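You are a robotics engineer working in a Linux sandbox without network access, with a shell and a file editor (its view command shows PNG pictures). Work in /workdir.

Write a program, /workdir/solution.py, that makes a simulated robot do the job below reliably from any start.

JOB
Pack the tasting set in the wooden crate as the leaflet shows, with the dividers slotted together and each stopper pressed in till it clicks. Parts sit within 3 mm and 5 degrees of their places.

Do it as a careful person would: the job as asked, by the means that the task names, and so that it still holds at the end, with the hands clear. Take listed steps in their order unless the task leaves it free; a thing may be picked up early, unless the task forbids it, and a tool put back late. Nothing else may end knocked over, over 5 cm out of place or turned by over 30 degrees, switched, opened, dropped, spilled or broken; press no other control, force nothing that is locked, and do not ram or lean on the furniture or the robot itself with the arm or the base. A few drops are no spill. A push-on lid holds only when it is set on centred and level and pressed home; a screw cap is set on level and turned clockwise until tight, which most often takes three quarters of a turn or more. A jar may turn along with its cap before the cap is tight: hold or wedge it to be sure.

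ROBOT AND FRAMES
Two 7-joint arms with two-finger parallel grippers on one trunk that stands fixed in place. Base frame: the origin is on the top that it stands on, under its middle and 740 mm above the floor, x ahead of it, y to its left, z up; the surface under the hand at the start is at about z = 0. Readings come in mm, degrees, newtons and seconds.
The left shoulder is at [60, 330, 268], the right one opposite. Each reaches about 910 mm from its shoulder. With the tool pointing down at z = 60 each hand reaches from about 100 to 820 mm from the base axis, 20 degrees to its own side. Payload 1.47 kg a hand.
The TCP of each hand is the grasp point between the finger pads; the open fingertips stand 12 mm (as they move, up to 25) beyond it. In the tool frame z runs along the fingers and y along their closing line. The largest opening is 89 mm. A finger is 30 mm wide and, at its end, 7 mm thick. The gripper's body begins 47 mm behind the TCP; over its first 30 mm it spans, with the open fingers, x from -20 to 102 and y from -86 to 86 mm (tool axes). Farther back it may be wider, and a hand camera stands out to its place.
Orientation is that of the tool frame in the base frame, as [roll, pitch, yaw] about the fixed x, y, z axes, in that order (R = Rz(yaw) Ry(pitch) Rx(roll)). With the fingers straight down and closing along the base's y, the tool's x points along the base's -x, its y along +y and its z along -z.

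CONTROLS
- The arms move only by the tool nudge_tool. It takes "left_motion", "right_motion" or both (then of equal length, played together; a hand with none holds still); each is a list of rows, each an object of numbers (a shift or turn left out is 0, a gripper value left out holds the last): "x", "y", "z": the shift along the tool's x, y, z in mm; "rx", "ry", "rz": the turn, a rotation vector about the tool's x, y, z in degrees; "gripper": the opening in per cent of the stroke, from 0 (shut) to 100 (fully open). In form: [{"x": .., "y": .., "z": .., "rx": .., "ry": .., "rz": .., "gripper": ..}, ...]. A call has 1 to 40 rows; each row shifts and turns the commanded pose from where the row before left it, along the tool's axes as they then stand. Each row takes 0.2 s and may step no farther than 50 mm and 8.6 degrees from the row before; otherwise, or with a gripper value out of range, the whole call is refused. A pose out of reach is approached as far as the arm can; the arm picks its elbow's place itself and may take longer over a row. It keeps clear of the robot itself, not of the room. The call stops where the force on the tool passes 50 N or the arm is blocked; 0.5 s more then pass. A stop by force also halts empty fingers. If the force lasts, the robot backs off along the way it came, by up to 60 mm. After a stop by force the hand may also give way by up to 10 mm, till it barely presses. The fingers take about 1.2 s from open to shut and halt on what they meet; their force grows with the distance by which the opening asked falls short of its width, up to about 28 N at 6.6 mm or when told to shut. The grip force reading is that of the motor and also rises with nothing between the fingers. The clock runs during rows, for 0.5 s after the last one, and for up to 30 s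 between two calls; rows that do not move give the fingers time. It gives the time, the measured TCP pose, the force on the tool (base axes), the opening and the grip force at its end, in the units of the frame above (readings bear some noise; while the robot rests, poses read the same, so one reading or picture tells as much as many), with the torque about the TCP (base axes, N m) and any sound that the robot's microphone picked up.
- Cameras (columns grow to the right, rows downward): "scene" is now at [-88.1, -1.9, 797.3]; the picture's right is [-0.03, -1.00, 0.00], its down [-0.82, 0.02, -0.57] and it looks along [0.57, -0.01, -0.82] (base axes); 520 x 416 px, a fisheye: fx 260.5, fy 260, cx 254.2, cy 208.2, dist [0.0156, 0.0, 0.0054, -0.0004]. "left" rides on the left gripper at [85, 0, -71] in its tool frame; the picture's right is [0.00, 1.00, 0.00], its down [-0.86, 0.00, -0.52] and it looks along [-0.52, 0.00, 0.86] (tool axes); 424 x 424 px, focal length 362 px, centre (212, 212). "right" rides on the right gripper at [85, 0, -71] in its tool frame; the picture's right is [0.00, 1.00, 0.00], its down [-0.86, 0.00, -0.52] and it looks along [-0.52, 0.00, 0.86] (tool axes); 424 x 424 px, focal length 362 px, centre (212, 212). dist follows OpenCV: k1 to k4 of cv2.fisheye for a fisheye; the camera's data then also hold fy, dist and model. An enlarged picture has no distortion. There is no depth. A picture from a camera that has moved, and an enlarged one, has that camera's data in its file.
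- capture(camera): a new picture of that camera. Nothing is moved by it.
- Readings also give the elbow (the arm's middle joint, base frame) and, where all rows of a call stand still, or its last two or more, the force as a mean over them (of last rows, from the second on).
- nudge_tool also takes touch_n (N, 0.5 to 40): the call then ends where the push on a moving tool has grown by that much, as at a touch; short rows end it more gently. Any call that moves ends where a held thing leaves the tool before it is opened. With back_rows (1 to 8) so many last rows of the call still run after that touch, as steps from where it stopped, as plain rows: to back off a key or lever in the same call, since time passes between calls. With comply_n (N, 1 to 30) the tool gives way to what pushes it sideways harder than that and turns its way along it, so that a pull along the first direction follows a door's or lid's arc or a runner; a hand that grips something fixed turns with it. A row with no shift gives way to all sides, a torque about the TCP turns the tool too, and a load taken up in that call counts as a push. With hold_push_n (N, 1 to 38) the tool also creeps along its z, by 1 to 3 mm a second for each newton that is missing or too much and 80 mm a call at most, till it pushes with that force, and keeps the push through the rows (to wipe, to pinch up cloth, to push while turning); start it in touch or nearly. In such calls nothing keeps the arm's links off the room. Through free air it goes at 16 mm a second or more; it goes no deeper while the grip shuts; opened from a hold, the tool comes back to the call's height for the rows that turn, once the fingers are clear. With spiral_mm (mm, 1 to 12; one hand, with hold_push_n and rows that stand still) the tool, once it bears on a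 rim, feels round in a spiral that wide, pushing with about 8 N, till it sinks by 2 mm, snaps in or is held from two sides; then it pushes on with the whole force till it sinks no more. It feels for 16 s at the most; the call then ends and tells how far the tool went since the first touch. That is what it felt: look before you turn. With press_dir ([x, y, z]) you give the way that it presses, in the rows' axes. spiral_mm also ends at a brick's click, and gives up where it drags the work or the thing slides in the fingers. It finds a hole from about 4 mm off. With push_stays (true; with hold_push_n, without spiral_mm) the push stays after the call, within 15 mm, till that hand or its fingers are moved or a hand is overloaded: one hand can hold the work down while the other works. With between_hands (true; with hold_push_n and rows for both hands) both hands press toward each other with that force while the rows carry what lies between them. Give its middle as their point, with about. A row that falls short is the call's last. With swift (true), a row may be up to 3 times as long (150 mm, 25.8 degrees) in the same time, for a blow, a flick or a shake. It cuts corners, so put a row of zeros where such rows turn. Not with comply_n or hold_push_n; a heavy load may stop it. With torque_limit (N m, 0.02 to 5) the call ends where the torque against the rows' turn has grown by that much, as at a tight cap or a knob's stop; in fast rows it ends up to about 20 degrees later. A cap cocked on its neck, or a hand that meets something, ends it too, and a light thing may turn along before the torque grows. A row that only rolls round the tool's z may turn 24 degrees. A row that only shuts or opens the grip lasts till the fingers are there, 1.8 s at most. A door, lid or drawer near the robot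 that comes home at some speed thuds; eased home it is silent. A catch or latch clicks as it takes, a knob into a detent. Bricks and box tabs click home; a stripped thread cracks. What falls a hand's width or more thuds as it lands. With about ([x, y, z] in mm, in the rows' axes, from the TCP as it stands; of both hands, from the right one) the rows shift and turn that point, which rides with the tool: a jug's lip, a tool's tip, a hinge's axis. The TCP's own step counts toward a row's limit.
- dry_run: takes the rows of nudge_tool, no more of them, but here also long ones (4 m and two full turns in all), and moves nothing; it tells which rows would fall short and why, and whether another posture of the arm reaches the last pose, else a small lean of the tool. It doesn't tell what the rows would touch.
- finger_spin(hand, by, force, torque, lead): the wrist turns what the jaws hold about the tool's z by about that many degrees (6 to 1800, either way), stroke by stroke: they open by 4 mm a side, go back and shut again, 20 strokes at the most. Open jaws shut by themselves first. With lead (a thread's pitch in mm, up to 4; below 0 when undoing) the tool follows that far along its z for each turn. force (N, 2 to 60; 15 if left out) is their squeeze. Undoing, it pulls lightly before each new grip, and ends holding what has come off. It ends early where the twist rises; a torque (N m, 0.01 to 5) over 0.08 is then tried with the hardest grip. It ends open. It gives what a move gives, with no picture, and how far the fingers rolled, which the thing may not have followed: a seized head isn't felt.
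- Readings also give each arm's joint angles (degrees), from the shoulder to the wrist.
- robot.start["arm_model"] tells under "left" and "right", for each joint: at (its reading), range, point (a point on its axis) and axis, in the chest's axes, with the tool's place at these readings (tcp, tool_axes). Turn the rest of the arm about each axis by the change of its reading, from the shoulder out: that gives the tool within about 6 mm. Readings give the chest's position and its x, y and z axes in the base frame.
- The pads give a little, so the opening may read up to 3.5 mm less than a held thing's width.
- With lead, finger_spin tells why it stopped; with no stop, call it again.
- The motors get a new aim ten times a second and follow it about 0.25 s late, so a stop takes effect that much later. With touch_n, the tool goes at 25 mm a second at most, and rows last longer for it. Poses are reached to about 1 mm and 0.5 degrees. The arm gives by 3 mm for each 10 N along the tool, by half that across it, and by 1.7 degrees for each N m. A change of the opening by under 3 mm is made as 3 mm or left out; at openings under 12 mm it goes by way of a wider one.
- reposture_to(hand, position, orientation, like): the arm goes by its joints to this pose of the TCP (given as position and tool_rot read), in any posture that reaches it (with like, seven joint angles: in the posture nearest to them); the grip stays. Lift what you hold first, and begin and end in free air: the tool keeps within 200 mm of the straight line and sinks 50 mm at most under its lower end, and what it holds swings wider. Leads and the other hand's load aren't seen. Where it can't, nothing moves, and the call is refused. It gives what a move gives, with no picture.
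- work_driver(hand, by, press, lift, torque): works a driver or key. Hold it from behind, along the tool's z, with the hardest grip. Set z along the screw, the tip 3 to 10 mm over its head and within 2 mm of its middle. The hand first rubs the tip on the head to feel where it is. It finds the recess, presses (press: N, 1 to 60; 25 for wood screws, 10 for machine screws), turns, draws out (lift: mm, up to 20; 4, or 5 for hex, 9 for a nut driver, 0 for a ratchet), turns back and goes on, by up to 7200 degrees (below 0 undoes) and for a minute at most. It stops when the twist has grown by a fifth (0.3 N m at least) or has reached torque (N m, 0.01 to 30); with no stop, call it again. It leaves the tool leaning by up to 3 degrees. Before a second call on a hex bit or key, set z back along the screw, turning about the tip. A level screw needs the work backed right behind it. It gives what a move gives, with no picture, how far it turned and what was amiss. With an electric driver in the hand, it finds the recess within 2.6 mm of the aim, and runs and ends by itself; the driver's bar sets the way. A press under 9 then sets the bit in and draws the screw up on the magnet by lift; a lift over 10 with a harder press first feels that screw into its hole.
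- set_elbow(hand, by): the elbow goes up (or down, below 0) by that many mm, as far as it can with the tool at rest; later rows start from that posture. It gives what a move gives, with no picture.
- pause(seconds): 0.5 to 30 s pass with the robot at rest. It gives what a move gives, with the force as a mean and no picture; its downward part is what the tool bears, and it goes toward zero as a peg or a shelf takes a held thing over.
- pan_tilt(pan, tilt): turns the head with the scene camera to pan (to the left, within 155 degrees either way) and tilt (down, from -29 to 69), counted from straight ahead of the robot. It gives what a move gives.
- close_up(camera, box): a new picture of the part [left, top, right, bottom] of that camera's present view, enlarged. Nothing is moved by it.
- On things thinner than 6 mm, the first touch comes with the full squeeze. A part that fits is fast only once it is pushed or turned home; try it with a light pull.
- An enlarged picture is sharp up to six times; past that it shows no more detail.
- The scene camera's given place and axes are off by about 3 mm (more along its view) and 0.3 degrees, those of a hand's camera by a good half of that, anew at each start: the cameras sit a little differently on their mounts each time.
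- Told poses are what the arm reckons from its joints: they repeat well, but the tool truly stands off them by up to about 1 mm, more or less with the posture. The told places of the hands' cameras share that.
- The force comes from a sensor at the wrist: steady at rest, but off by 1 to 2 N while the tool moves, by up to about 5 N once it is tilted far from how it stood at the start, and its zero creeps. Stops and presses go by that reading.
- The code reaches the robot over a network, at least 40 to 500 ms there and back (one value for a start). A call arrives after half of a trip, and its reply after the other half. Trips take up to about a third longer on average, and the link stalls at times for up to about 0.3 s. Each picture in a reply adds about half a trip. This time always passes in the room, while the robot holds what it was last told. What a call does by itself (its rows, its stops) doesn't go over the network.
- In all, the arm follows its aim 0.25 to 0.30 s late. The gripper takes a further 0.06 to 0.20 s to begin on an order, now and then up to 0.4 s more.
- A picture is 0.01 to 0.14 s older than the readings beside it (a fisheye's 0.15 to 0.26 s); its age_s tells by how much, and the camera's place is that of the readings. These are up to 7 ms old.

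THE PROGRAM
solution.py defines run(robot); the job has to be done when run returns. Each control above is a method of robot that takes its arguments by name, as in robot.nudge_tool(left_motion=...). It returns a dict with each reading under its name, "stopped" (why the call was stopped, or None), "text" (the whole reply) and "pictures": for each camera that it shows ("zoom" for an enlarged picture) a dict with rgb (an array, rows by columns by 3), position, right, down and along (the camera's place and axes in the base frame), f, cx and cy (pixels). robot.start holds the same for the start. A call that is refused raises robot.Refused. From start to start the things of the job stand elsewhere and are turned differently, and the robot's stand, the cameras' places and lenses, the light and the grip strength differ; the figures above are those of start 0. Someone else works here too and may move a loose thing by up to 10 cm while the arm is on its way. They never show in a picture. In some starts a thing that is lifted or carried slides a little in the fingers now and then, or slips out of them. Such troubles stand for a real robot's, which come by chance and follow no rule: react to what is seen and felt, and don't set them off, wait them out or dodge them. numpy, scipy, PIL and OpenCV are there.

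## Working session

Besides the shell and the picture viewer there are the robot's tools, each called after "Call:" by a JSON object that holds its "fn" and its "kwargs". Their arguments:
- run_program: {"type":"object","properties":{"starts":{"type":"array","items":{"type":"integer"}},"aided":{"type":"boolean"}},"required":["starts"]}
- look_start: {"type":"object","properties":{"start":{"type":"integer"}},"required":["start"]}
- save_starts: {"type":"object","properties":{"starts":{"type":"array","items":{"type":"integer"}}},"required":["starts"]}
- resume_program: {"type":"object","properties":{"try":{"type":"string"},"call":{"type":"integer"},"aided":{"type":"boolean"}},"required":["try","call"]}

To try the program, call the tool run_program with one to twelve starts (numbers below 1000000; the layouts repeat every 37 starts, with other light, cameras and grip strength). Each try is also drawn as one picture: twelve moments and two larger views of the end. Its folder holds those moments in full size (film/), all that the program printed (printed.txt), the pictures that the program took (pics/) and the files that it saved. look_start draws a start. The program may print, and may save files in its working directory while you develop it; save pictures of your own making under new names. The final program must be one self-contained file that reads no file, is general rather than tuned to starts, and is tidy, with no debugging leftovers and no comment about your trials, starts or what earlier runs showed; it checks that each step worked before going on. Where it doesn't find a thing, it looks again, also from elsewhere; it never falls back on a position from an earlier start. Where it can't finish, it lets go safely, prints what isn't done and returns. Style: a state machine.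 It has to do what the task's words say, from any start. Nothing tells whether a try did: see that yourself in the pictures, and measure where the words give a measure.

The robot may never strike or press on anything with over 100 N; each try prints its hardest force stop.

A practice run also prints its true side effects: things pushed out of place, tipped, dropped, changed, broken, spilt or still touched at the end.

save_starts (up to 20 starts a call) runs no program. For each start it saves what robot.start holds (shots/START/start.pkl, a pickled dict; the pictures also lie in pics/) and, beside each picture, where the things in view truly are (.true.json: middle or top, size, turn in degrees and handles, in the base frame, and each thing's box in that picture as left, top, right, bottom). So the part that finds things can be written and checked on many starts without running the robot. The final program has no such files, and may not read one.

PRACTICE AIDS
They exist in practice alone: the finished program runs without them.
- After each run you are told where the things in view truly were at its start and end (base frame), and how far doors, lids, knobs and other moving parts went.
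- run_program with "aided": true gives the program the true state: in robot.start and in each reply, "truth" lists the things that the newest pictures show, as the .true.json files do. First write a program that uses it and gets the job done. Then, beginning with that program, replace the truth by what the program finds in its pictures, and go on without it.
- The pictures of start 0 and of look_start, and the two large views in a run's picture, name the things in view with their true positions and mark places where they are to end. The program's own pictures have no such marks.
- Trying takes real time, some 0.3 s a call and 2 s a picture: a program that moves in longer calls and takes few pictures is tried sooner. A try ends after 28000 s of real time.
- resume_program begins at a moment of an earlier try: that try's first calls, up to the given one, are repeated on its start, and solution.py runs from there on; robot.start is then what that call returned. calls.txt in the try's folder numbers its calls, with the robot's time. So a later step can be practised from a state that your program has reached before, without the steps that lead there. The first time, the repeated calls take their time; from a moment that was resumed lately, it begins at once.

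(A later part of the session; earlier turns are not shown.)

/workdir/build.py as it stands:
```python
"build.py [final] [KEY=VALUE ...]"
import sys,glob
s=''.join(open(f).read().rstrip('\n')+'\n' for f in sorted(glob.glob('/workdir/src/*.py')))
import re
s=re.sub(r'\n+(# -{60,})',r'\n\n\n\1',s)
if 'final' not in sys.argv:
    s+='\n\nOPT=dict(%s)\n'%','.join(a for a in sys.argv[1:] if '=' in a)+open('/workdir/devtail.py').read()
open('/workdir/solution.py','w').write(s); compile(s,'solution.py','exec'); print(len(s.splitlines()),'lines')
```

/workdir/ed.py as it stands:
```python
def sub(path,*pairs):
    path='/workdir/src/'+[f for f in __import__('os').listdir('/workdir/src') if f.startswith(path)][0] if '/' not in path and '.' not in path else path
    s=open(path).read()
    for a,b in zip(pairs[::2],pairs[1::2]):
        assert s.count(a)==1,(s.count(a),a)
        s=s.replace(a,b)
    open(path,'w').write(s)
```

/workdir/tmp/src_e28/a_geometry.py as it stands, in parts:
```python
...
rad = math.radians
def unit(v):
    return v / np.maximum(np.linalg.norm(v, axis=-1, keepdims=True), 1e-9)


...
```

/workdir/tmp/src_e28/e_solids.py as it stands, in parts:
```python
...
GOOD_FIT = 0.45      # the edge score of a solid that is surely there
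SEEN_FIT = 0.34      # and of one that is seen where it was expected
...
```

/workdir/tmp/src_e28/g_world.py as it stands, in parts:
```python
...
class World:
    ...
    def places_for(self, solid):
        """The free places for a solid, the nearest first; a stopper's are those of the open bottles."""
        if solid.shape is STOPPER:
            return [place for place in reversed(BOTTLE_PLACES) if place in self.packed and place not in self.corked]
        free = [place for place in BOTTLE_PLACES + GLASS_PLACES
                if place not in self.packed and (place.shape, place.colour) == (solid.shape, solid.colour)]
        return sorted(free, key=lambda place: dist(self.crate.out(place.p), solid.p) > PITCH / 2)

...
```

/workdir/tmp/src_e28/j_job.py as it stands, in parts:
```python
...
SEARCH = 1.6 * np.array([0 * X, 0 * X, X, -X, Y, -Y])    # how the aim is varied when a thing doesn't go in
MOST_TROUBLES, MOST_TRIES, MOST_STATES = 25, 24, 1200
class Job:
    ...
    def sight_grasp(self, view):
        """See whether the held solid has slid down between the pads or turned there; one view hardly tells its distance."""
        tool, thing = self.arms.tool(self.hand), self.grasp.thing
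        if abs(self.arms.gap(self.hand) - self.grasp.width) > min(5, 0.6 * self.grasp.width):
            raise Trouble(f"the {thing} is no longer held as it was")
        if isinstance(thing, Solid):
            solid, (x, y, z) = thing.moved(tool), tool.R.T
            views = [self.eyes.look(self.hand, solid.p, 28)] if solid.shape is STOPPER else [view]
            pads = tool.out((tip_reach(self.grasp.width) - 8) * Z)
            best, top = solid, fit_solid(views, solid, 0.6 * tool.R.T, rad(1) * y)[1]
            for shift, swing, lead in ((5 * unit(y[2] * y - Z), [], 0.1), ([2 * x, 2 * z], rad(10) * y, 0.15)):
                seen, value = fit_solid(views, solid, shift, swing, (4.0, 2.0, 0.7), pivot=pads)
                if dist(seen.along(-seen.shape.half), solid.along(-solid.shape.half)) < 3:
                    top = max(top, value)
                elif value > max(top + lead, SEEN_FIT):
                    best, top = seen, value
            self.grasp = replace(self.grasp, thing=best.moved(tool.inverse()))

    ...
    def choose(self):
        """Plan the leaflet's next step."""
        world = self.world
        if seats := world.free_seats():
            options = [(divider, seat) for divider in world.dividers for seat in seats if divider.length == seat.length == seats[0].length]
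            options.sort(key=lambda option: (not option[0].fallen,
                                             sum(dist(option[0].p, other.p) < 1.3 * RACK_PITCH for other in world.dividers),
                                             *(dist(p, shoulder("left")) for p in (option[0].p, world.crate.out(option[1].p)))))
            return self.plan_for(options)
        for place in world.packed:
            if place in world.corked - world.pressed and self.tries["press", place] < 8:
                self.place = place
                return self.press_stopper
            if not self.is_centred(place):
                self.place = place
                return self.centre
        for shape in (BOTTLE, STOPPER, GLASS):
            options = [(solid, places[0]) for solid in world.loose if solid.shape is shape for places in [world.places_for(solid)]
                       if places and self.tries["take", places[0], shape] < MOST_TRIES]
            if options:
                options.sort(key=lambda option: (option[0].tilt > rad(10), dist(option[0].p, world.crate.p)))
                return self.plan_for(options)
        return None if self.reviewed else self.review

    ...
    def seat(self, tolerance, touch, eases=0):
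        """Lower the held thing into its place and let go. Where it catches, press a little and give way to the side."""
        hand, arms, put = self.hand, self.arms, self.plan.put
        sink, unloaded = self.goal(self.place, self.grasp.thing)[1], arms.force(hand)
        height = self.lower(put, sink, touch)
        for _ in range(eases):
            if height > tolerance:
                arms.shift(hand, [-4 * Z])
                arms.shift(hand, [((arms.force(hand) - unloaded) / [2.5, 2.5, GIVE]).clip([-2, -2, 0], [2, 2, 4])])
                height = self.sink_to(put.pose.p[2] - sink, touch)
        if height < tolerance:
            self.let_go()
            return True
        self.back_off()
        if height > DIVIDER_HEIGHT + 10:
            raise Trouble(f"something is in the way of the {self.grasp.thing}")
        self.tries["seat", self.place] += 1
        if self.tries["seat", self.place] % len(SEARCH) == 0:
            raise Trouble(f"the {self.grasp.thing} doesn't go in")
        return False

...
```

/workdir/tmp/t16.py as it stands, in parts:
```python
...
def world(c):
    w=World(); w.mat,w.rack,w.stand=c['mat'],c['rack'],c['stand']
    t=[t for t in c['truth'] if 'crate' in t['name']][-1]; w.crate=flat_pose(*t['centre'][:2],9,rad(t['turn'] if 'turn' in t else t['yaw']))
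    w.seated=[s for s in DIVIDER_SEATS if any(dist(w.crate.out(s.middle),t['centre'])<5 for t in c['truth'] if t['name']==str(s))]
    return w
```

```bash
cd /workdir && cat > tmp/e29.py <<'EOF'
from ed import sub
sub('j','''((5 * unit(y[2] * y - Z), [], 0.1), ([2 * x, 2 * z], rad(10) * y, 0.15))''','''((5 * unit(y[2] * y - Z), [], 0.12), ([2 * x, 2 * z], rad(10) * y, 0.25))''',
'''elif value > max(top + lead, SEEN_FIT):''','''elif value > max(top + lead, GOOD_FIT):''',
'''            options = [(solid, places[0]) for solid in world.loose if solid.shape is shape for places in [world.places_for(solid)]
                       if places and self.tries["take", places[0], shape] < MOST_TRIES]
''','''            options = [(solid, place) for solid in world.loose if solid.shape is shape
                       for place in [place for place in world.places_for(solid) if self.tries["take", place, shape] < MOST_TRIES][:1]]
''',
'''        if self.tries["seat", self.place] % len(SEARCH) == 0:
''','''        if self.tries["seat", self.place] % len(SEARCH) == 0:
            self.tries["take", self.place, getattr(self.grasp.thing, "shape", None)] += MOST_TRIES // 4
''')
EOF
PYTHONPATH=. python3 tmp/e29.py && python3 build.py most=12 && python3 -c "
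for l in (17,18,19,20,22,23,24,25,32,34,36): print(l, l+37*4)"
```

```text
2822 lines
17 165
18 166
19 167
20 168
22 170
23 171
24 172
25 173
32 180
34 182
36 184
```

Call:
{"fn": "run_program", "kwargs": {"starts": [165,166,167,168,170,171,172,173], "aided": true}}

```text
start 165: the program ran to its end; ended at 1449 s after 991 calls; force stops 0; side effects: none; picture: runs/038_start165/film.png
truly, at the start (base frame, mm): wooden crate middle [365.0, 30.0, 35.0], turned -90.0 degrees; long divider middle [405.0, 298.0, 32.0], turned -90.0 degrees; long divider middle [445.0, 298.0, 32.0], turned -90.0 degrees; short divider middle [285.0, 290.0, 32.0], turned -90.0 degrees; short divider middle [325.0, 290.0, 32.0], turned -90.0 degrees; short divider middle [365.0, 290.0, 32.0], turned -90.0 degrees; blue bottle middle [385.0, -343.0, 57.0], turned 160.0 degrees; blue shot glass middle [270.0, -142.0, 39.0], turned 90.0 degrees; blue shot glass middle [413.0, -209.0, 39.0], turned 98.0 degrees; blue shot glass middle [444.0, -270.0, 39.0], turned 90.0 degrees; green bottle middle [493.0, -336.0, 57.0], turned 126.0 degrees; green shot glass middle [267.0, -252.0, 39.0], turned -158.0 degrees; green shot glass middle [357.0, -142.0, 39.0], turned 90.0 degrees; green shot glass middle [555.0, -269.0, 19.0], turned 89.0 degrees; orange bottle middle [296.0, -344.0, 57.0], turned 10.0 degrees; orange shot glass middle [444.0, -142.0, 39.0], turned 90.0 degrees
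truly, at the end (base frame, mm): wooden crate middle [366.0, 31.0, 35.0], turned -90.0 degrees; long divider middle [394.0, 30.0, 38.0], turned -90.0 degrees; long divider middle [337.0, 30.0, 38.0], turned -90.0 degrees; short divider middle [366.0, 87.0, 38.0], turned 180.0 degrees; short divider middle [367.0, 30.0, 38.0], turned 180.0 degrees; short divider middle [366.0, -27.0, 38.0], turned 180.0 degrees; blue bottle middle [422.0, 117.0, 63.0], turned 160.0 degrees; blue shot glass middle [424.0, 58.0, 45.0], turned 91.0 degrees; blue shot glass middle [423.0, 1.0, 45.0], turned 98.0 degrees; blue shot glass middle [423.0, -56.0, 45.0], turned 165.0 degrees; green bottle middle [366.0, 117.0, 63.0], turned 126.0 degrees; green shot glass middle [367.0, 2.0, 45.0], turned 156.0 degrees; green shot glass middle [366.0, 58.0, 45.0], turned 120.0 degrees; green shot glass middle [366.0, -55.0, 45.0], turned 151.0 degrees; orange bottle middle [308.0, 117.0, 63.0], turned 10.0 degrees; orange shot glass middle [309.0, 59.0, 45.0], turned 165.0 degrees
The tasting set is packed.
calls 991 clock 1448.5 cpu 65

start 166: the program ran to its end; ended at 2182 s after 1301 calls; force stops 0; side effects: none; picture: runs/038_start166/film.png
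truly, at the start (base frame, mm): wooden crate middle [365.0, 30.0, 35.0], turned -90.0 degrees; long divider middle [405.0, 298.0, 32.0], turned -90.0 degrees; long divider middle [445.0, 298.0, 32.0], turned -90.0 degrees; short divider middle [285.0, 290.0, 32.0], turned -90.0 degrees; short divider middle [325.0, 290.0, 32.0], turned -90.0 degrees; short divider middle [365.0, 290.0, 32.0], turned -90.0 degrees; blue bottle middle [326.0, -432.0, 29.0], turned -13.0 degrees; blue shot glass middle [262.0, -183.0, 39.0], turned 128.0 degrees; blue shot glass middle [502.0, -244.0, 39.0], turned 84.0 degrees; blue shot glass middle [556.0, -342.0, 20.0], turned 72.0 degrees; green bottle middle [466.0, -444.0, 22.0], turned -179.0 degrees; green shot glass middle [245.0, -283.0, 39.0], turned -4.0 degrees; green shot glass middle [357.0, -142.0, 39.0], turned 90.0 degrees; green shot glass middle [444.0, -206.0, 39.0], turned 90.0 degrees; orange bottle middle [186.0, -436.0, 22.0], turned 164.0 degrees; orange shot glass middle [444.0, -142.0, 39.0], turned 90.0 degrees
truly, at the end (base frame, mm): wooden crate middle [367.0, 31.0, 35.0], turned -90.0 degrees; long divider middle [396.0, 30.0, 38.0], turned -90.0 degrees; long divider middle [339.0, 30.0, 38.0], turned -90.0 degrees; short divider middle [368.0, 88.0, 38.0], turned -180.0 degrees; short divider middle [368.0, 30.0, 38.0], turned -180.0 degrees; short divider middle [367.0, -26.0, 38.0], turned -180.0 degrees; blue bottle middle [424.0, 117.0, 63.0], turned -48.0 degrees; blue shot glass middle [425.0, 59.0, 45.0], turned -37.0 degrees; blue shot glass middle [424.0, 2.0, 45.0], turned 82.0 degrees; blue shot glass middle [426.0, -55.0, 45.0], turned 171.0 degrees; green bottle middle [367.0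, 116.0, 63.0], turned 166.0 degrees; green shot glass middle [368.0, -54.0, 45.0], turned -4.0 degrees; green shot glass middle [369.0, 59.0, 45.0], turned -159.0 degrees; green shot glass middle [367.0, 1.0, 45.0], turned 90.0 degrees; orange bottle middle [311.0, 116.0, 63.0], turned 177.0 degrees; orange shot glass middle [311.0, 59.0, 45.0], turned 90.0 degrees
Trouble in state take: stopped in row 5 (right hand): the held thing left the tool; the commanded pose is now the measured one
Trouble in state take: stopped in row 5 (right hand): the held thing left the tool; the commanded pose is now the measured one
Trouble in state take: the stopper isn't seen where it was
Trouble in state take: the fingers didn't get hold of the green glass
The tasting set is packed.
calls 1301 clock 2181.7 cpu 97

start 167: the program ran to its end; ended at 1915 s after 1168 calls; force stops 0; side effects: none; picture: runs/038_start167/film.png
truly, at the start (base frame, mm): wooden crate middle [365.0, 30.0, 35.0], turned -90.0 degrees; long divider middle [405.0, 298.0, 32.0], turned -90.0 degrees; long divider middle [445.0, 298.0, 32.0], turned -90.0 degrees; short divider middle [285.0, 290.0, 32.0], turned -90.0 degrees; short divider middle [325.0, 290.0, 32.0], turned -90.0 degrees; short divider middle [365.0, 290.0, 32.0], turned -90.0 degrees; blue bottle middle [357.0, -334.0, 57.0], turned 90.0 degrees; blue shot glass middle [121.0, -190.0, 30.0], turned 136.0 degrees; blue shot glass middle [334.0, -263.0, 39.0], turned 97.0 degrees; blue shot glass middle [474.0, -299.0, 39.0], turned 164.0 degrees; green bottle middle [497.0, -426.0, 22.0], turned 3.0 degrees; green shot glass middle [173.0, -214.0, 20.0], turned 74.0 degrees; green shot glass middle [357.0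, -142.0, 39.0], turned 90.0 degrees; green shot glass middle [503.0, -229.0, 39.0], turned -89.0 degrees; orange bottle middle [272.0, -426.0, 22.0], turned 177.0 degrees; orange shot glass middle [444.0, -142.0, 39.0], turned 90.0 degrees
truly, at the end (base frame, mm): wooden crate middle [366.0, 31.0, 35.0], turned -90.0 degrees; long divider middle [394.0, 30.0, 38.0], turned -90.0 degrees; long divider middle [337.0, 30.0, 38.0], turned -90.0 degrees; short divider middle [365.0, 88.0, 38.0], turned -180.0 degrees; short divider middle [367.0, 31.0, 38.0], turned -180.0 degrees; short divider middle [366.0, -26.0, 38.0], turned -180.0 degrees; blue bottle middle [424.0, 117.0, 63.0], turned 90.0 degrees; blue shot glass middle [422.0, 1.0, 45.0], turned 106.0 degrees; blue shot glass middle [422.0, 60.0, 45.0], turned 94.0 degrees; blue shot glass middle [422.0, -56.0, 45.0], turned 179.0 degrees; green bottle middle [366.0, 118.0, 63.0], turned 50.0 degrees; green shot glass middle [365.0, -55.0, 45.0], turned 52.0 degrees; green shot glass middle [366.0, 58.0, 45.0], turned 90.0 degrees; green shot glass middle [366.0, 1.0, 45.0], turned -103.0 degrees; orange bottle middle [309.0, 117.0, 63.0], turned 34.0 degrees; orange shot glass middle [309.0, 58.0, 45.0], turned 105.0 degrees
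Trouble in state carry: stopped in row 18 (left hand): the held thing left the tool; the commanded pose is now the measured one
Trouble in state carry: stopped in row 13 (right hand): the held thing left the tool; the commanded pose is now the measured one
The tasting set is packed.
calls 1168 clock 1914.6 cpu 127

start 168: the program ran to its end; ended at 1907 s after 1139 calls; force stops 0; side effects: none; picture: runs/038_start168/film.png
truly, at the start (base frame, mm): wooden crate middle [365.0, 130.0, 35.0], turned -90.0 degrees; long divider middle [405.0, 398.0, 32.0], turned -90.0 degrees; long divider middle [445.0, 398.0, 32.0], turned -90.0 degrees; short divider middle [285.0, 390.0, 32.0], turned -90.0 degrees; short divider middle [325.0, 390.0, 32.0], turned -90.0 degrees; short divider middle [365.0, 390.0, 32.0], turned -90.0 degrees; blue bottle middle [404.0, -269.0, 57.0], turned -106.0 degrees; blue shot glass middle [249.0, -169.0, 39.0], turned 179.0 degrees; blue shot glass middle [357.0, -106.0, 39.0], turned 90.0 degrees; blue shot glass middle [444.0, -170.0, 39.0], turned 90.0 degrees; green bottle middle [481.0, -238.0, 57.0], turned -117.0 degrees; green shot glass middle [157.0, -68.0, 30.0], turned -56.0 degrees; green shot glass middle [357.0, -42.0, 39.0], turned 90.0 degrees; green shot glass middle [484.0, -111.0, 39.0], turned 170.0 degrees; orange bottle middle [143.0, -221.0, 22.0], turned -100.0 degrees; orange shot glass middle [421.0, -45.0, 39.0], turned -151.0 degrees
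truly, at the end (base frame, mm): wooden crate middle [366.0, 131.0, 35.0], turned -90.0 degrees; long divider middle [395.0, 129.0, 38.0], turned -90.0 degrees; long divider middle [338.0, 130.0, 38.0], turned -90.0 degrees; short divider middle [366.0, 186.0, 38.0], turned 180.0 degrees; short divider middle [366.0, 129.0, 38.0], turned -180.0 degrees; short divider middle [365.0, 72.0, 38.0], turned 180.0 degrees; blue bottle middle [423.0, 215.0, 63.0], turned -106.0 degrees; blue shot glass middle [423.0, 45.0, 45.0], turned -91.0 degrees; blue shot glass middle [424.0, 157.0, 45.0], turned 90.0 degrees; blue shot glass middle [425.0, 101.0, 45.0], turned 105.0 degrees; green bottle middle [368.0, 216.0, 63.0], turned -117.0 degrees; green shot glass middle [367.0, 43.0, 45.0], turned -56.0 degrees; green shot glass middle [367.0, 157.0, 45.0], turned 75.0 degrees; green shot glass middle [366.0, 100.0, 45.0], turned 156.0 degrees; orange bottle middle [310.0, 216.0, 63.0], turned -5.0 degrees; orange shot glass middle [310.0, 157.0, 45.0], turned -136.0 degrees
Trouble in state take: the fingers didn't get hold of the stopper
The tasting set is packed.
calls 1139 clock 1906.5 cpu 74

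start 170: the program ran to its end; ended at 2069 s after 1378 calls; force stops 0; side effects: none; picture: runs/038_start170/film.png
truly, at the start (base frame, mm): wooden crate middle [365.0, -70.0, 35.0], turned -90.0 degrees; long divider middle [405.0, 198.0, 32.0], turned -90.0 degrees; long divider middle [445.0, 198.0, 32.0], turned -90.0 degrees; short divider middle [285.0, 190.0, 32.0], turned -90.0 degrees; short divider middle [325.0, 190.0, 32.0], turned -90.0 degrees; short divider middle [365.0, 190.0, 32.0], turned -90.0 degrees; blue bottle middle [346.0, -458.0, 57.0], turned 30.0 degrees; blue shot glass middle [554.0, -400.0, 19.0], turned 76.0 degrees; blue shot glass middle [444.0, -370.0, 39.0], turned 90.0 degrees; green bottle middle [497.0, -461.0, 57.0], turned 123.0 degrees; green shot glass middle [254.0, -390.0, 39.0], turned -7.0 degrees; green shot glass middle [357.0, -242.0, 39.0], turned 90.0 degrees; green shot glass middle [444.0, -306.0, 39.0], turned 90.0 degrees; orange bottle middle [270.0, -541.0, 22.0], turned -179.0 degrees; orange shot glass middle [444.0, -242.0, 39.0], turned 90.0 degrees; orange shot glass middle [211.0, -259.0, 39.0], turned 10.0 degrees
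truly, at the end (base frame, mm): wooden crate middle [365.0, -69.0, 35.0], turned -90.0 degrees; long divider middle [393.0, -70.0, 38.0], turned -90.0 degrees; long divider middle [336.0, -70.0, 38.0], turned -90.0 degrees; short divider middle [364.0, -13.0, 38.0], turned -180.0 degrees; short divider middle [365.0, -70.0, 38.0], turned -180.0 degrees; short divider middle [364.0, -127.0, 38.0], turned 180.0 degrees; blue bottle middle [422.0, 16.0, 63.0], turned 30.0 degrees; blue shot glass middle [422.0, -98.0, 45.0], turned 114.0 degrees; blue shot glass middle [422.0, -156.0, 45.0], turned 25.0 degrees; blue shot glass middle [422.0, -43.0, 45.0], turned -165.0 degrees; green bottle middle [364.0, 16.0, 63.0], turned 123.0 degrees; green shot glass middle [364.0, -156.0, 45.0], turned 83.0 degrees; green shot glass middle [365.0, -43.0, 45.0], turned 90.0 degrees; green shot glass middle [364.0, -98.0, 45.0], turned 104.0 degrees; orange bottle middle [308.0, 15.0, 63.0], turned 71.0 degrees; orange shot glass middle [308.0, -43.0, 45.0], turned 90.0 degrees
Trouble in state take: the blue bottle isn't seen where it was
Trouble in state take: the blue bottle isn't seen where it was
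Trouble in state take: the orange bottle isn't seen where it was
The tasting set is packed.
calls 1378 clock 2068.6 cpu 131

start 171: the program ran to its end; ended at 1838 s after 1199 calls; force stops 0; side effects: none; picture: runs/038_start171/film.png
truly, at the start (base frame, mm): wooden crate middle [365.0, 80.0, 35.0], turned -90.0 degrees; long divider middle [405.0, 348.0, 32.0], turned -90.0 degrees; long divider middle [445.0, 348.0, 32.0], turned -90.0 degrees; short divider middle [285.0, 340.0, 32.0], turned -90.0 degrees; short divider middle [325.0, 340.0, 32.0], turned -90.0 degrees; short divider middle [365.0, 340.0, 32.0], turned -90.0 degrees; blue bottle middle [331.0, -281.0, 57.0], turned -95.0 degrees; blue shot glass middle [270.0, -92.0, 39.0], turned 90.0 degrees; blue shot glass middle [357.0, -156.0, 39.0], turned 90.0 degrees; blue shot glass middle [425.0, -249.0, 39.0], turned -177.0 degrees; green bottle middle [567.0, -300.0, 22.0], turned -93.0 degrees; green shot glass middle [117.0, -168.0, 30.0], turned 26.0 degrees; green shot glass middle [357.0, -92.0, 39.0], turned 90.0 degrees; green shot glass middle [566.0, -196.0, 20.0], turned 110.0 degrees; orange bottle middle [215.0, -387.0, 22.0], turned 10.0 degrees; orange shot glass middle [432.0, -80.0, 39.0], turned 90.0 degrees
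truly, at the end (base frame, mm): wooden crate middle [366.0, 81.0, 35.0], turned -90.0 degrees; long divider middle [395.0, 80.0, 38.0], turned -90.0 degrees; long divider middle [338.0, 81.0, 38.0], turned -90.0 degrees; short divider middle [367.0, 138.0, 38.0], turned 180.0 degrees; short divider middle [367.0, 80.0, 38.0], turned 180.0 degrees; short divider middle [366.0, 23.0, 38.0], turned 180.0 degrees; blue bottle middle [423.0, 166.0, 63.0], turned -95.0 degrees; blue shot glass middle [423.0, 109.0, 45.0], turned 90.0 degrees; blue shot glass middle [423.0, 51.0, 45.0], turned 90.0 degrees; blue shot glass middle [423.0, -6.0, 45.0], turned -87.0 degrees; green bottle middle [367.0, 167.0, 63.0], turned 13.0 degrees; green shot glass middle [365.0, 51.0, 45.0], turned 42.0 degrees; green shot glass middle [365.0, 108.0, 45.0], turned 75.0 degrees; green shot glass middle [367.0, -5.0, 45.0], turned 47.0 degrees; orange bottle middle [309.0, 166.0, 63.0], turned 70.0 degrees; orange shot glass middle [309.0, 108.0, 45.0], turned 105.0 degrees
Trouble in state take: stopped in row 5 (left hand): the held thing left the tool; the commanded pose is now the measured one
Trouble in state take: stopped in row 5 (right hand): the held thing left the tool; the commanded pose is now the measured one
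The tasting set is packed.
calls 1199 clock 1837.7 cpu 87

start 172: the program ran to its end; ended at 1744 s after 1013 calls; force stops 0; side effects: none; picture: runs/038_start172/film.png
truly, at the start (base frame, mm): wooden crate middle [315.0, 80.0, 35.0], turned -90.0 degrees; long divider middle [355.0, 348.0, 32.0], turned -90.0 degrees; long divider middle [395.0, 348.0, 32.0], turned -90.0 degrees; short divider middle [235.0, 340.0, 32.0], turned -90.0 degrees; short divider middle [275.0, 340.0, 32.0], turned -90.0 degrees; short divider middle [315.0, 340.0, 32.0], turned -90.0 degrees; blue bottle middle [325.0, -309.0, 57.0], turned -29.0 degrees; blue shot glass middle [99.0, -104.0, 30.0], turned 65.0 degrees; blue shot glass middle [247.0, -131.0, 39.0], turned 71.0 degrees; blue shot glass middle [521.0, -199.0, 20.0], turned -109.0 degrees; green bottle middle [434.0, -295.0, 57.0], turned 158.0 degrees; green shot glass middle [198.0, -203.0, 39.0], turned 110.0 degrees; green shot glass middle [307.0, -92.0, 39.0], turned 90.0 degrees; green shot glass middle [394.0, -156.0, 39.0], turned 90.0 degrees; orange bottle middle [220.0, -284.0, 57.0], turned 90.0 degrees; orange shot glass middle [416.0, -85.0, 39.0], turned -19.0 degrees
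truly, at the end (base frame, mm): wooden crate middle [315.0, 81.0, 35.0], turned -90.0 degrees; long divider middle [344.0, 80.0, 38.0], turned -90.0 degrees; long divider middle [287.0, 80.0, 38.0], turned -90.0 degrees; short divider middle [316.0, 136.0, 38.0], turned -180.0 degrees; short divider middle [315.0, 79.0, 38.0], turned -180.0 degrees; short divider middle [316.0, 22.0, 38.0], turned 180.0 degrees; blue bottle middle [372.0, 167.0, 63.0], turned -34.0 degrees; blue shot glass middle [373.0, 51.0, 45.0], turned 81.0 degrees; blue shot glass middle [371.0, 109.0, 45.0], turned 71.0 degrees; blue shot glass middle [372.0, -6.0, 45.0], turned -108.0 degrees; green bottle middle [316.0, 166.0, 63.0], turned 157.0 degrees; green shot glass middle [315.0, -4.0, 45.0], turned 35.0 degrees; green shot glass middle [315.0, 108.0, 45.0], turned 156.0 degrees; green shot glass middle [316.0, 51.0, 45.0], turned 136.0 degrees; orange bottle middle [259.0, 166.0, 63.0], turned 90.0 degrees; orange shot glass middle [258.0, 108.0, 45.0], turned -34.0 degrees
Trouble in state take: the orange glass isn't seen where it was
The tasting set is packed.
calls 1013 clock 1744.2 cpu 65

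start 173: the program ran to its end; ended at 2205 s after 1185 calls; force stops 0; side effects: none; picture: runs/038_start173/film.png
truly, at the start (base frame, mm): wooden crate middle [365.0, 80.0, 35.0], turned -90.0 degrees; long divider middle [405.0, 348.0, 32.0], turned -90.0 degrees; long divider middle [445.0, 348.0, 32.0], turned -90.0 degrees; short divider middle [285.0, 340.0, 32.0], turned -90.0 degrees; short divider middle [325.0, 340.0, 32.0], turned -90.0 degrees; short divider middle [365.0, 340.0, 32.0], turned -90.0 degrees; blue bottle middle [386.0, -395.0, 27.0], turned 179.0 degrees; blue shot glass middle [242.0, -127.0, 39.0], turned 87.0 degrees; blue shot glass middle [357.0, -156.0, 39.0], turned 90.0 degrees; blue shot glass middle [463.0, -276.0, 39.0], turned -99.0 degrees; green bottle middle [503.0, -212.0, 57.0], turned 11.0 degrees; green shot glass middle [150.0, -236.0, 20.0], turned 109.0 degrees; green shot glass middle [357.0, -92.0, 39.0], turned 90.0 degrees; green shot glass middle [444.0, -156.0, 39.0], turned 90.0 degrees; orange bottle middle [249.0, -375.0, 22.0], turned 176.0 degrees; orange shot glass middle [444.0, -92.0, 39.0], turned 90.0 degrees
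truly, at the end (base frame, mm): wooden crate middle [365.0, 80.0, 35.0], turned -90.0 degrees; long divider middle [394.0, 79.0, 38.0], turned -90.0 degrees; long divider middle [337.0, 79.0, 38.0], turned -90.0 degrees; short divider middle [366.0, 136.0, 38.0], turned 180.0 degrees; short divider middle [366.0, 79.0, 38.0], turned 180.0 degrees; short divider middle [365.0, 22.0, 38.0], turned 180.0 degrees; blue bottle middle [386.0, -395.0, 27.0], turned 179.0 degrees; blue shot glass middle [242.0, -127.0, 39.0], turned 87.0 degrees; blue shot glass middle [357.0, -156.0, 39.0], turned 90.0 degrees; blue shot glass middle [463.0, -276.0, 39.0], turned -99.0 degrees; green bottle middle [503.0, -212.0, 57.0], turned 11.0 degrees; green shot glass middle [150.0, -236.0, 20.0], turned 109.0 degrees; green shot glass middle [357.0, -92.0, 39.0], turned 90.0 degrees; green shot glass middle [544.0, -378.0, 30.0], turned 57.0 degrees; orange bottle middle [249.0, -375.0, 22.0], turned 176.0 degrees; orange shot glass middle [444.0, -92.0, 39.0], turned 90.0 degrees
Trouble in state take: stopped in row 5 (left hand): the held thing left the tool; the commanded pose is now the measured one
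Trouble in state take: the green bottle isn't seen where it was
Trouble in state take: the green bottle isn't seen where it was
Trouble in state take: the green bottle isn't seen where it was
Trouble in state take: the green bottle isn't seen where it was
Trouble in state take: the green bottle isn't seen where it was
Trouble in state take: the green bottle isn't seen where it was
Trouble in state take: the green bottle isn't seen where it was
Trouble in state take: the green bottle isn't seen where it was
Trouble in state take: the green bottle isn't seen where it was
Trouble in state take: the green bottle isn't seen where it was
Trouble in state take: the green bottle isn't seen where it was
Trouble in state take: the green bottle isn't seen where it was
Not done: orange bottle not packed, green bottle not packed, blue bottle not packed, orange glass not packed, orange glass not packed, orange glass not packed, green glass not packed, green glass not packed, green glass not packed, blue glass not packed, blue glass not packed, blue glass not packed, stopper of the orange bottle not clicked in, stopper of the green bottle not clicked in, stopper of the blue bottle not clicked in
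calls 1185 clock 2205.3 cpu 148
```

```bash
cd /workdir && grep -n "isn't seen" runs/038_start173/log.txt | head -3; awk -F/ '($1+0>=270 && $1+0<=420)' runs/038_start173/log.txt | cut -c1-220 | head -90
```

```text
135:458/851 TROUBLE take the green bottle isn't seen where it was
151:516/962 TROUBLE take the green bottle isn't seen where it was
169:580/1084 TROUBLE take the green bottle isn't seen where it was
283/519   identify 11 views; unseen [] 
283/519 STATE find_rack cpu 31
290/541   REPOSTURE right
302/563   rack ['short divider [284.1 336.4   9. ] yaw -90.0', 'short divider [324.7 337.9   9. ] yaw -89.8', 'short divider [364.7 338.6   9. ] yaw -89.6']
302/563 STATE choose cpu 32
302/563   plan short divider [284.1 336.4   9. ] yaw -90.0 right b0 w3 c0/5/5 lean 0/0 way [0. 0. 1.] to short divider [364.9 135.8  63. ] yaw -0.0
302/563 STATE take cpu 32
308/584   REPOSTURE left
317/600   div short divider [284.7 336.4   9. ] yaw -89.9 q [0.43, 0.59] err [ 0.7 -1.6 -0.5] tilt 0
319/606   gap 2.6
322/609 STATE carry cpu 33
330/621   HELD short divider [364.6 136.5 133.2] yaw 179.9 changed 0.1 err [-2.4 -0.5  2.7] tilt 0 gap 2.6
331/621   crate sight_crate [364.8  78.6] -90.0 q0.68 [array([365.,  80.])]
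331/621 STATE seat_divider cpu 33
334/634   lower 3.1 xy [-0.4  0.8] F [-0.2, 0.6, 1.7]
338/640 STATE tamp_divider cpu 33
343/648   gap 0.0
346/655   lower 0.0 xy [-0.2  1.5] F [-0.2, 0.6, 1.6]
348/658 STATE choose cpu 33
348/658   plan short divider [324.7 337.9   9. ] yaw -89.8 left b0 w3 c0/8/5 lean 0/0 way [0. 0. 1.] to short divider [364.8  78.8  63. ] yaw 0.0
348/658 STATE take cpu 33
354/672   drift right [-93.  38. 113.  -2. -28.   7.  24.] [ -78.   -8.    0.  105.    0.   82. -108.]
355/675   REPOSTURE right
363/686   div short divider [325.1 337.9   9. ] yaw -89.9 q [0.45, 0.64] err [ 0.1 -2.1 -0.5] tilt 0
366/694   gap 2.6
371/699   HELD short divider [325.5 337.4  78.6] yaw -89.8 changed 0.6 err [ 0.5 -2.6  0.1] tilt 0 gap 2.6
371/699 STATE carry cpu 33
378/707 STATE seat_divider cpu 33
384/719   lower 43.3 xy [-0.4 -0. ] F [0.3, -0.1, 0.5]
385/720   shift [-0. -0. -4.] [364.8  78.7 105.4] F [-4.1  0.2  5.7]
386/721   shift [-1.8  0.1  4. ] [363.6  78.6 107.5] F [ 0.3 -0.2  0.1]
388/728   sink -0.1
392/734 STATE tamp_divider cpu 33
396/740   gap 0.0
399/747   lower 0.3 xy [ 0.3 -0. ] F [0.1, -0.8, 1.0]
401/750 STATE choose cpu 34
401/750   plan short divider [364.7 338.6   9. ] yaw -89.6 left b0 w3 c0/4/0 lean 0/0 way [0. 0. 1.] to short divider [365.4  22.1  63. ] yaw 0.0
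401/750 STATE take cpu 34
409/759   div short divider [365.1 338.6   9. ] yaw -89.8 q [0.46, 0.54] err [ 0.1 -1.4 -0.5] tilt 0
412/767   gap 2.6
415/770 STATE carry cpu 34
```

```bash
cd /workdir && awk -F/ '($1+0>=436 && $1+0<=600)' runs/038_start173/log.txt | cut -c1-250 | head -70; awk -F/ '($1+0>=150 && $1+0<=284)' runs/038_start173/log.txt | grep -i -E "bottle|identify" | cut -c1-200 | head -20
```

```text
439/810   gap 0.0
442/817   lower -0.1 xy [ 0.7 -1.4] F [0.5, -0.3, 1.4]
445/821 STATE choose cpu 34
445/821   plan green bottle [ 444.3 -158.5   55.2] ax [-0.05, 0.37, 0.93] right b-15 w44 c2/6/5 lean 7/15 way [0. 0. 1.] to green bottle [ 515.  -490.    48.5] ax [0.0, 0.0, 1.0]
445/821 STATE take cpu 37
451/837   REPOSTURE left
457/851   fit track green bottle [ 444.3 -157.5   55.2] ax [-0.06, 0.37, 0.93] moved [-0.1  0.9  0. ] 1deg q0.15 err [-58.7  54.5  -1.8] tilt 0
458/851   fit track green bottle [ 434.8 -161.    55.2] ax [-0.11, 0.35, 0.93] moved [-9.5 -2.5  0. ] 4deg q0.23 err [-68.2  51.   -1.8] tilt 0
458/851 TROUBLE take the green bottle isn't seen where it was
458/851 STATE recover cpu 37
459/854 STATE survey cpu 37
466/869   crate find_crate [365.2  78.6] -90.0 q0.71 [array([365.,  80.])]
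466/869   mat [355.   78.3] q0.38
494/921   crate survey [365.7  78.4] -90.2 q0.65 [array([365.,  80.])]
494/921 STATE take_stock cpu 43
494/921   identify 8 views; unseen [] 
508/951   identify 11 views; unseen [] 
508/951 STATE choose cpu 46
508/951   plan green bottle [ 444.1 -157.    54.4] ax [-0.05, 0.43, 0.9] right b-15 w44 c2/6/1 lean 13/15 way [-0.1  0.2  1. ] to green bottle [ 530.  -385.    48.5] ax [0.0, 0.0, 1.0]
508/951 STATE take cpu 48
515/962   fit track green bottle [ 445.1 -157.2   54.4] ax [-0.05, 0.43, 0.9] moved [ 1.  -0.3  0. ] 0deg q0.22 err [-57.9  54.8  -2.6] tilt 0
516/962   fit track green bottle [ 442.4 -156.2   54.4] ax [-0.03, 0.43, 0.9] moved [-1.7  0.8  0. ] 2deg q0.11 err [-60.6  55.8  -2.6] tilt 0
516/962 TROUBLE take the green bottle isn't seen where it was
516/962 STATE recover cpu 48
517/964 STATE survey cpu 48
522/982   REPOSTURE right
524/982   crate find_crate [365.2  78.6] -90.0 q0.71 [array([365.,  80.])]
524/982   mat [355.   78.4] q0.38
529/998   drift right [-19.  -2.  11.  -0.  10.   0. -12.] [-48. -49.   1. 137.  -4.  87.  43.]
557/1040   crate survey [365.5  78.2] -90.1 q0.65 [array([365.,  80.])]
557/1040 STATE take_stock cpu 54
557/1040   identify 8 views; unseen [] 
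573/1073   identify 11 views; unseen [] 
573/1073 STATE choose cpu 57
573/1073   plan green bottle [ 442.8 -157.4   54.4] ax [0.04, 0.42, 0.91] right b-15 w44 c2/7/1 lean 19/15 way [0.2 0.2 0.9] to green bottle [ 530.  -385.    48.5] ax [0.0, 0.0, 1.0]
573/1073 STATE take cpu 59
579/1084   fit track green bottle [ 435.4 -153.3   54.4] ax [-0.03, 0.42, 0.91] moved [-7.4  4.1  0. ] 4deg q0.23 err [-67.6  58.7  -2.6] tilt 0
580/1084   fit track green bottle [ 444.2 -158.9   54.4] ax [0.15, 0.4, 0.91] moved [ 1.4 -1.5  0. ] 7deg q0.14 err [-58.8  53.1  -2.6] tilt 0
580/1084 TROUBLE take the green bottle isn't seen where it was
580/1084 STATE recover cpu 59
581/1087 STATE survey cpu 59
587/1103   REPOSTURE right
589/1103   crate find_crate [365.2  78.6] -90.0 q0.71 [array([365.,  80.])]
589/1103   mat [355.1  78.3] q0.38
268/487   identify 8 views; unseen [] 
283/519   identify 11 views; unseen [] 
```

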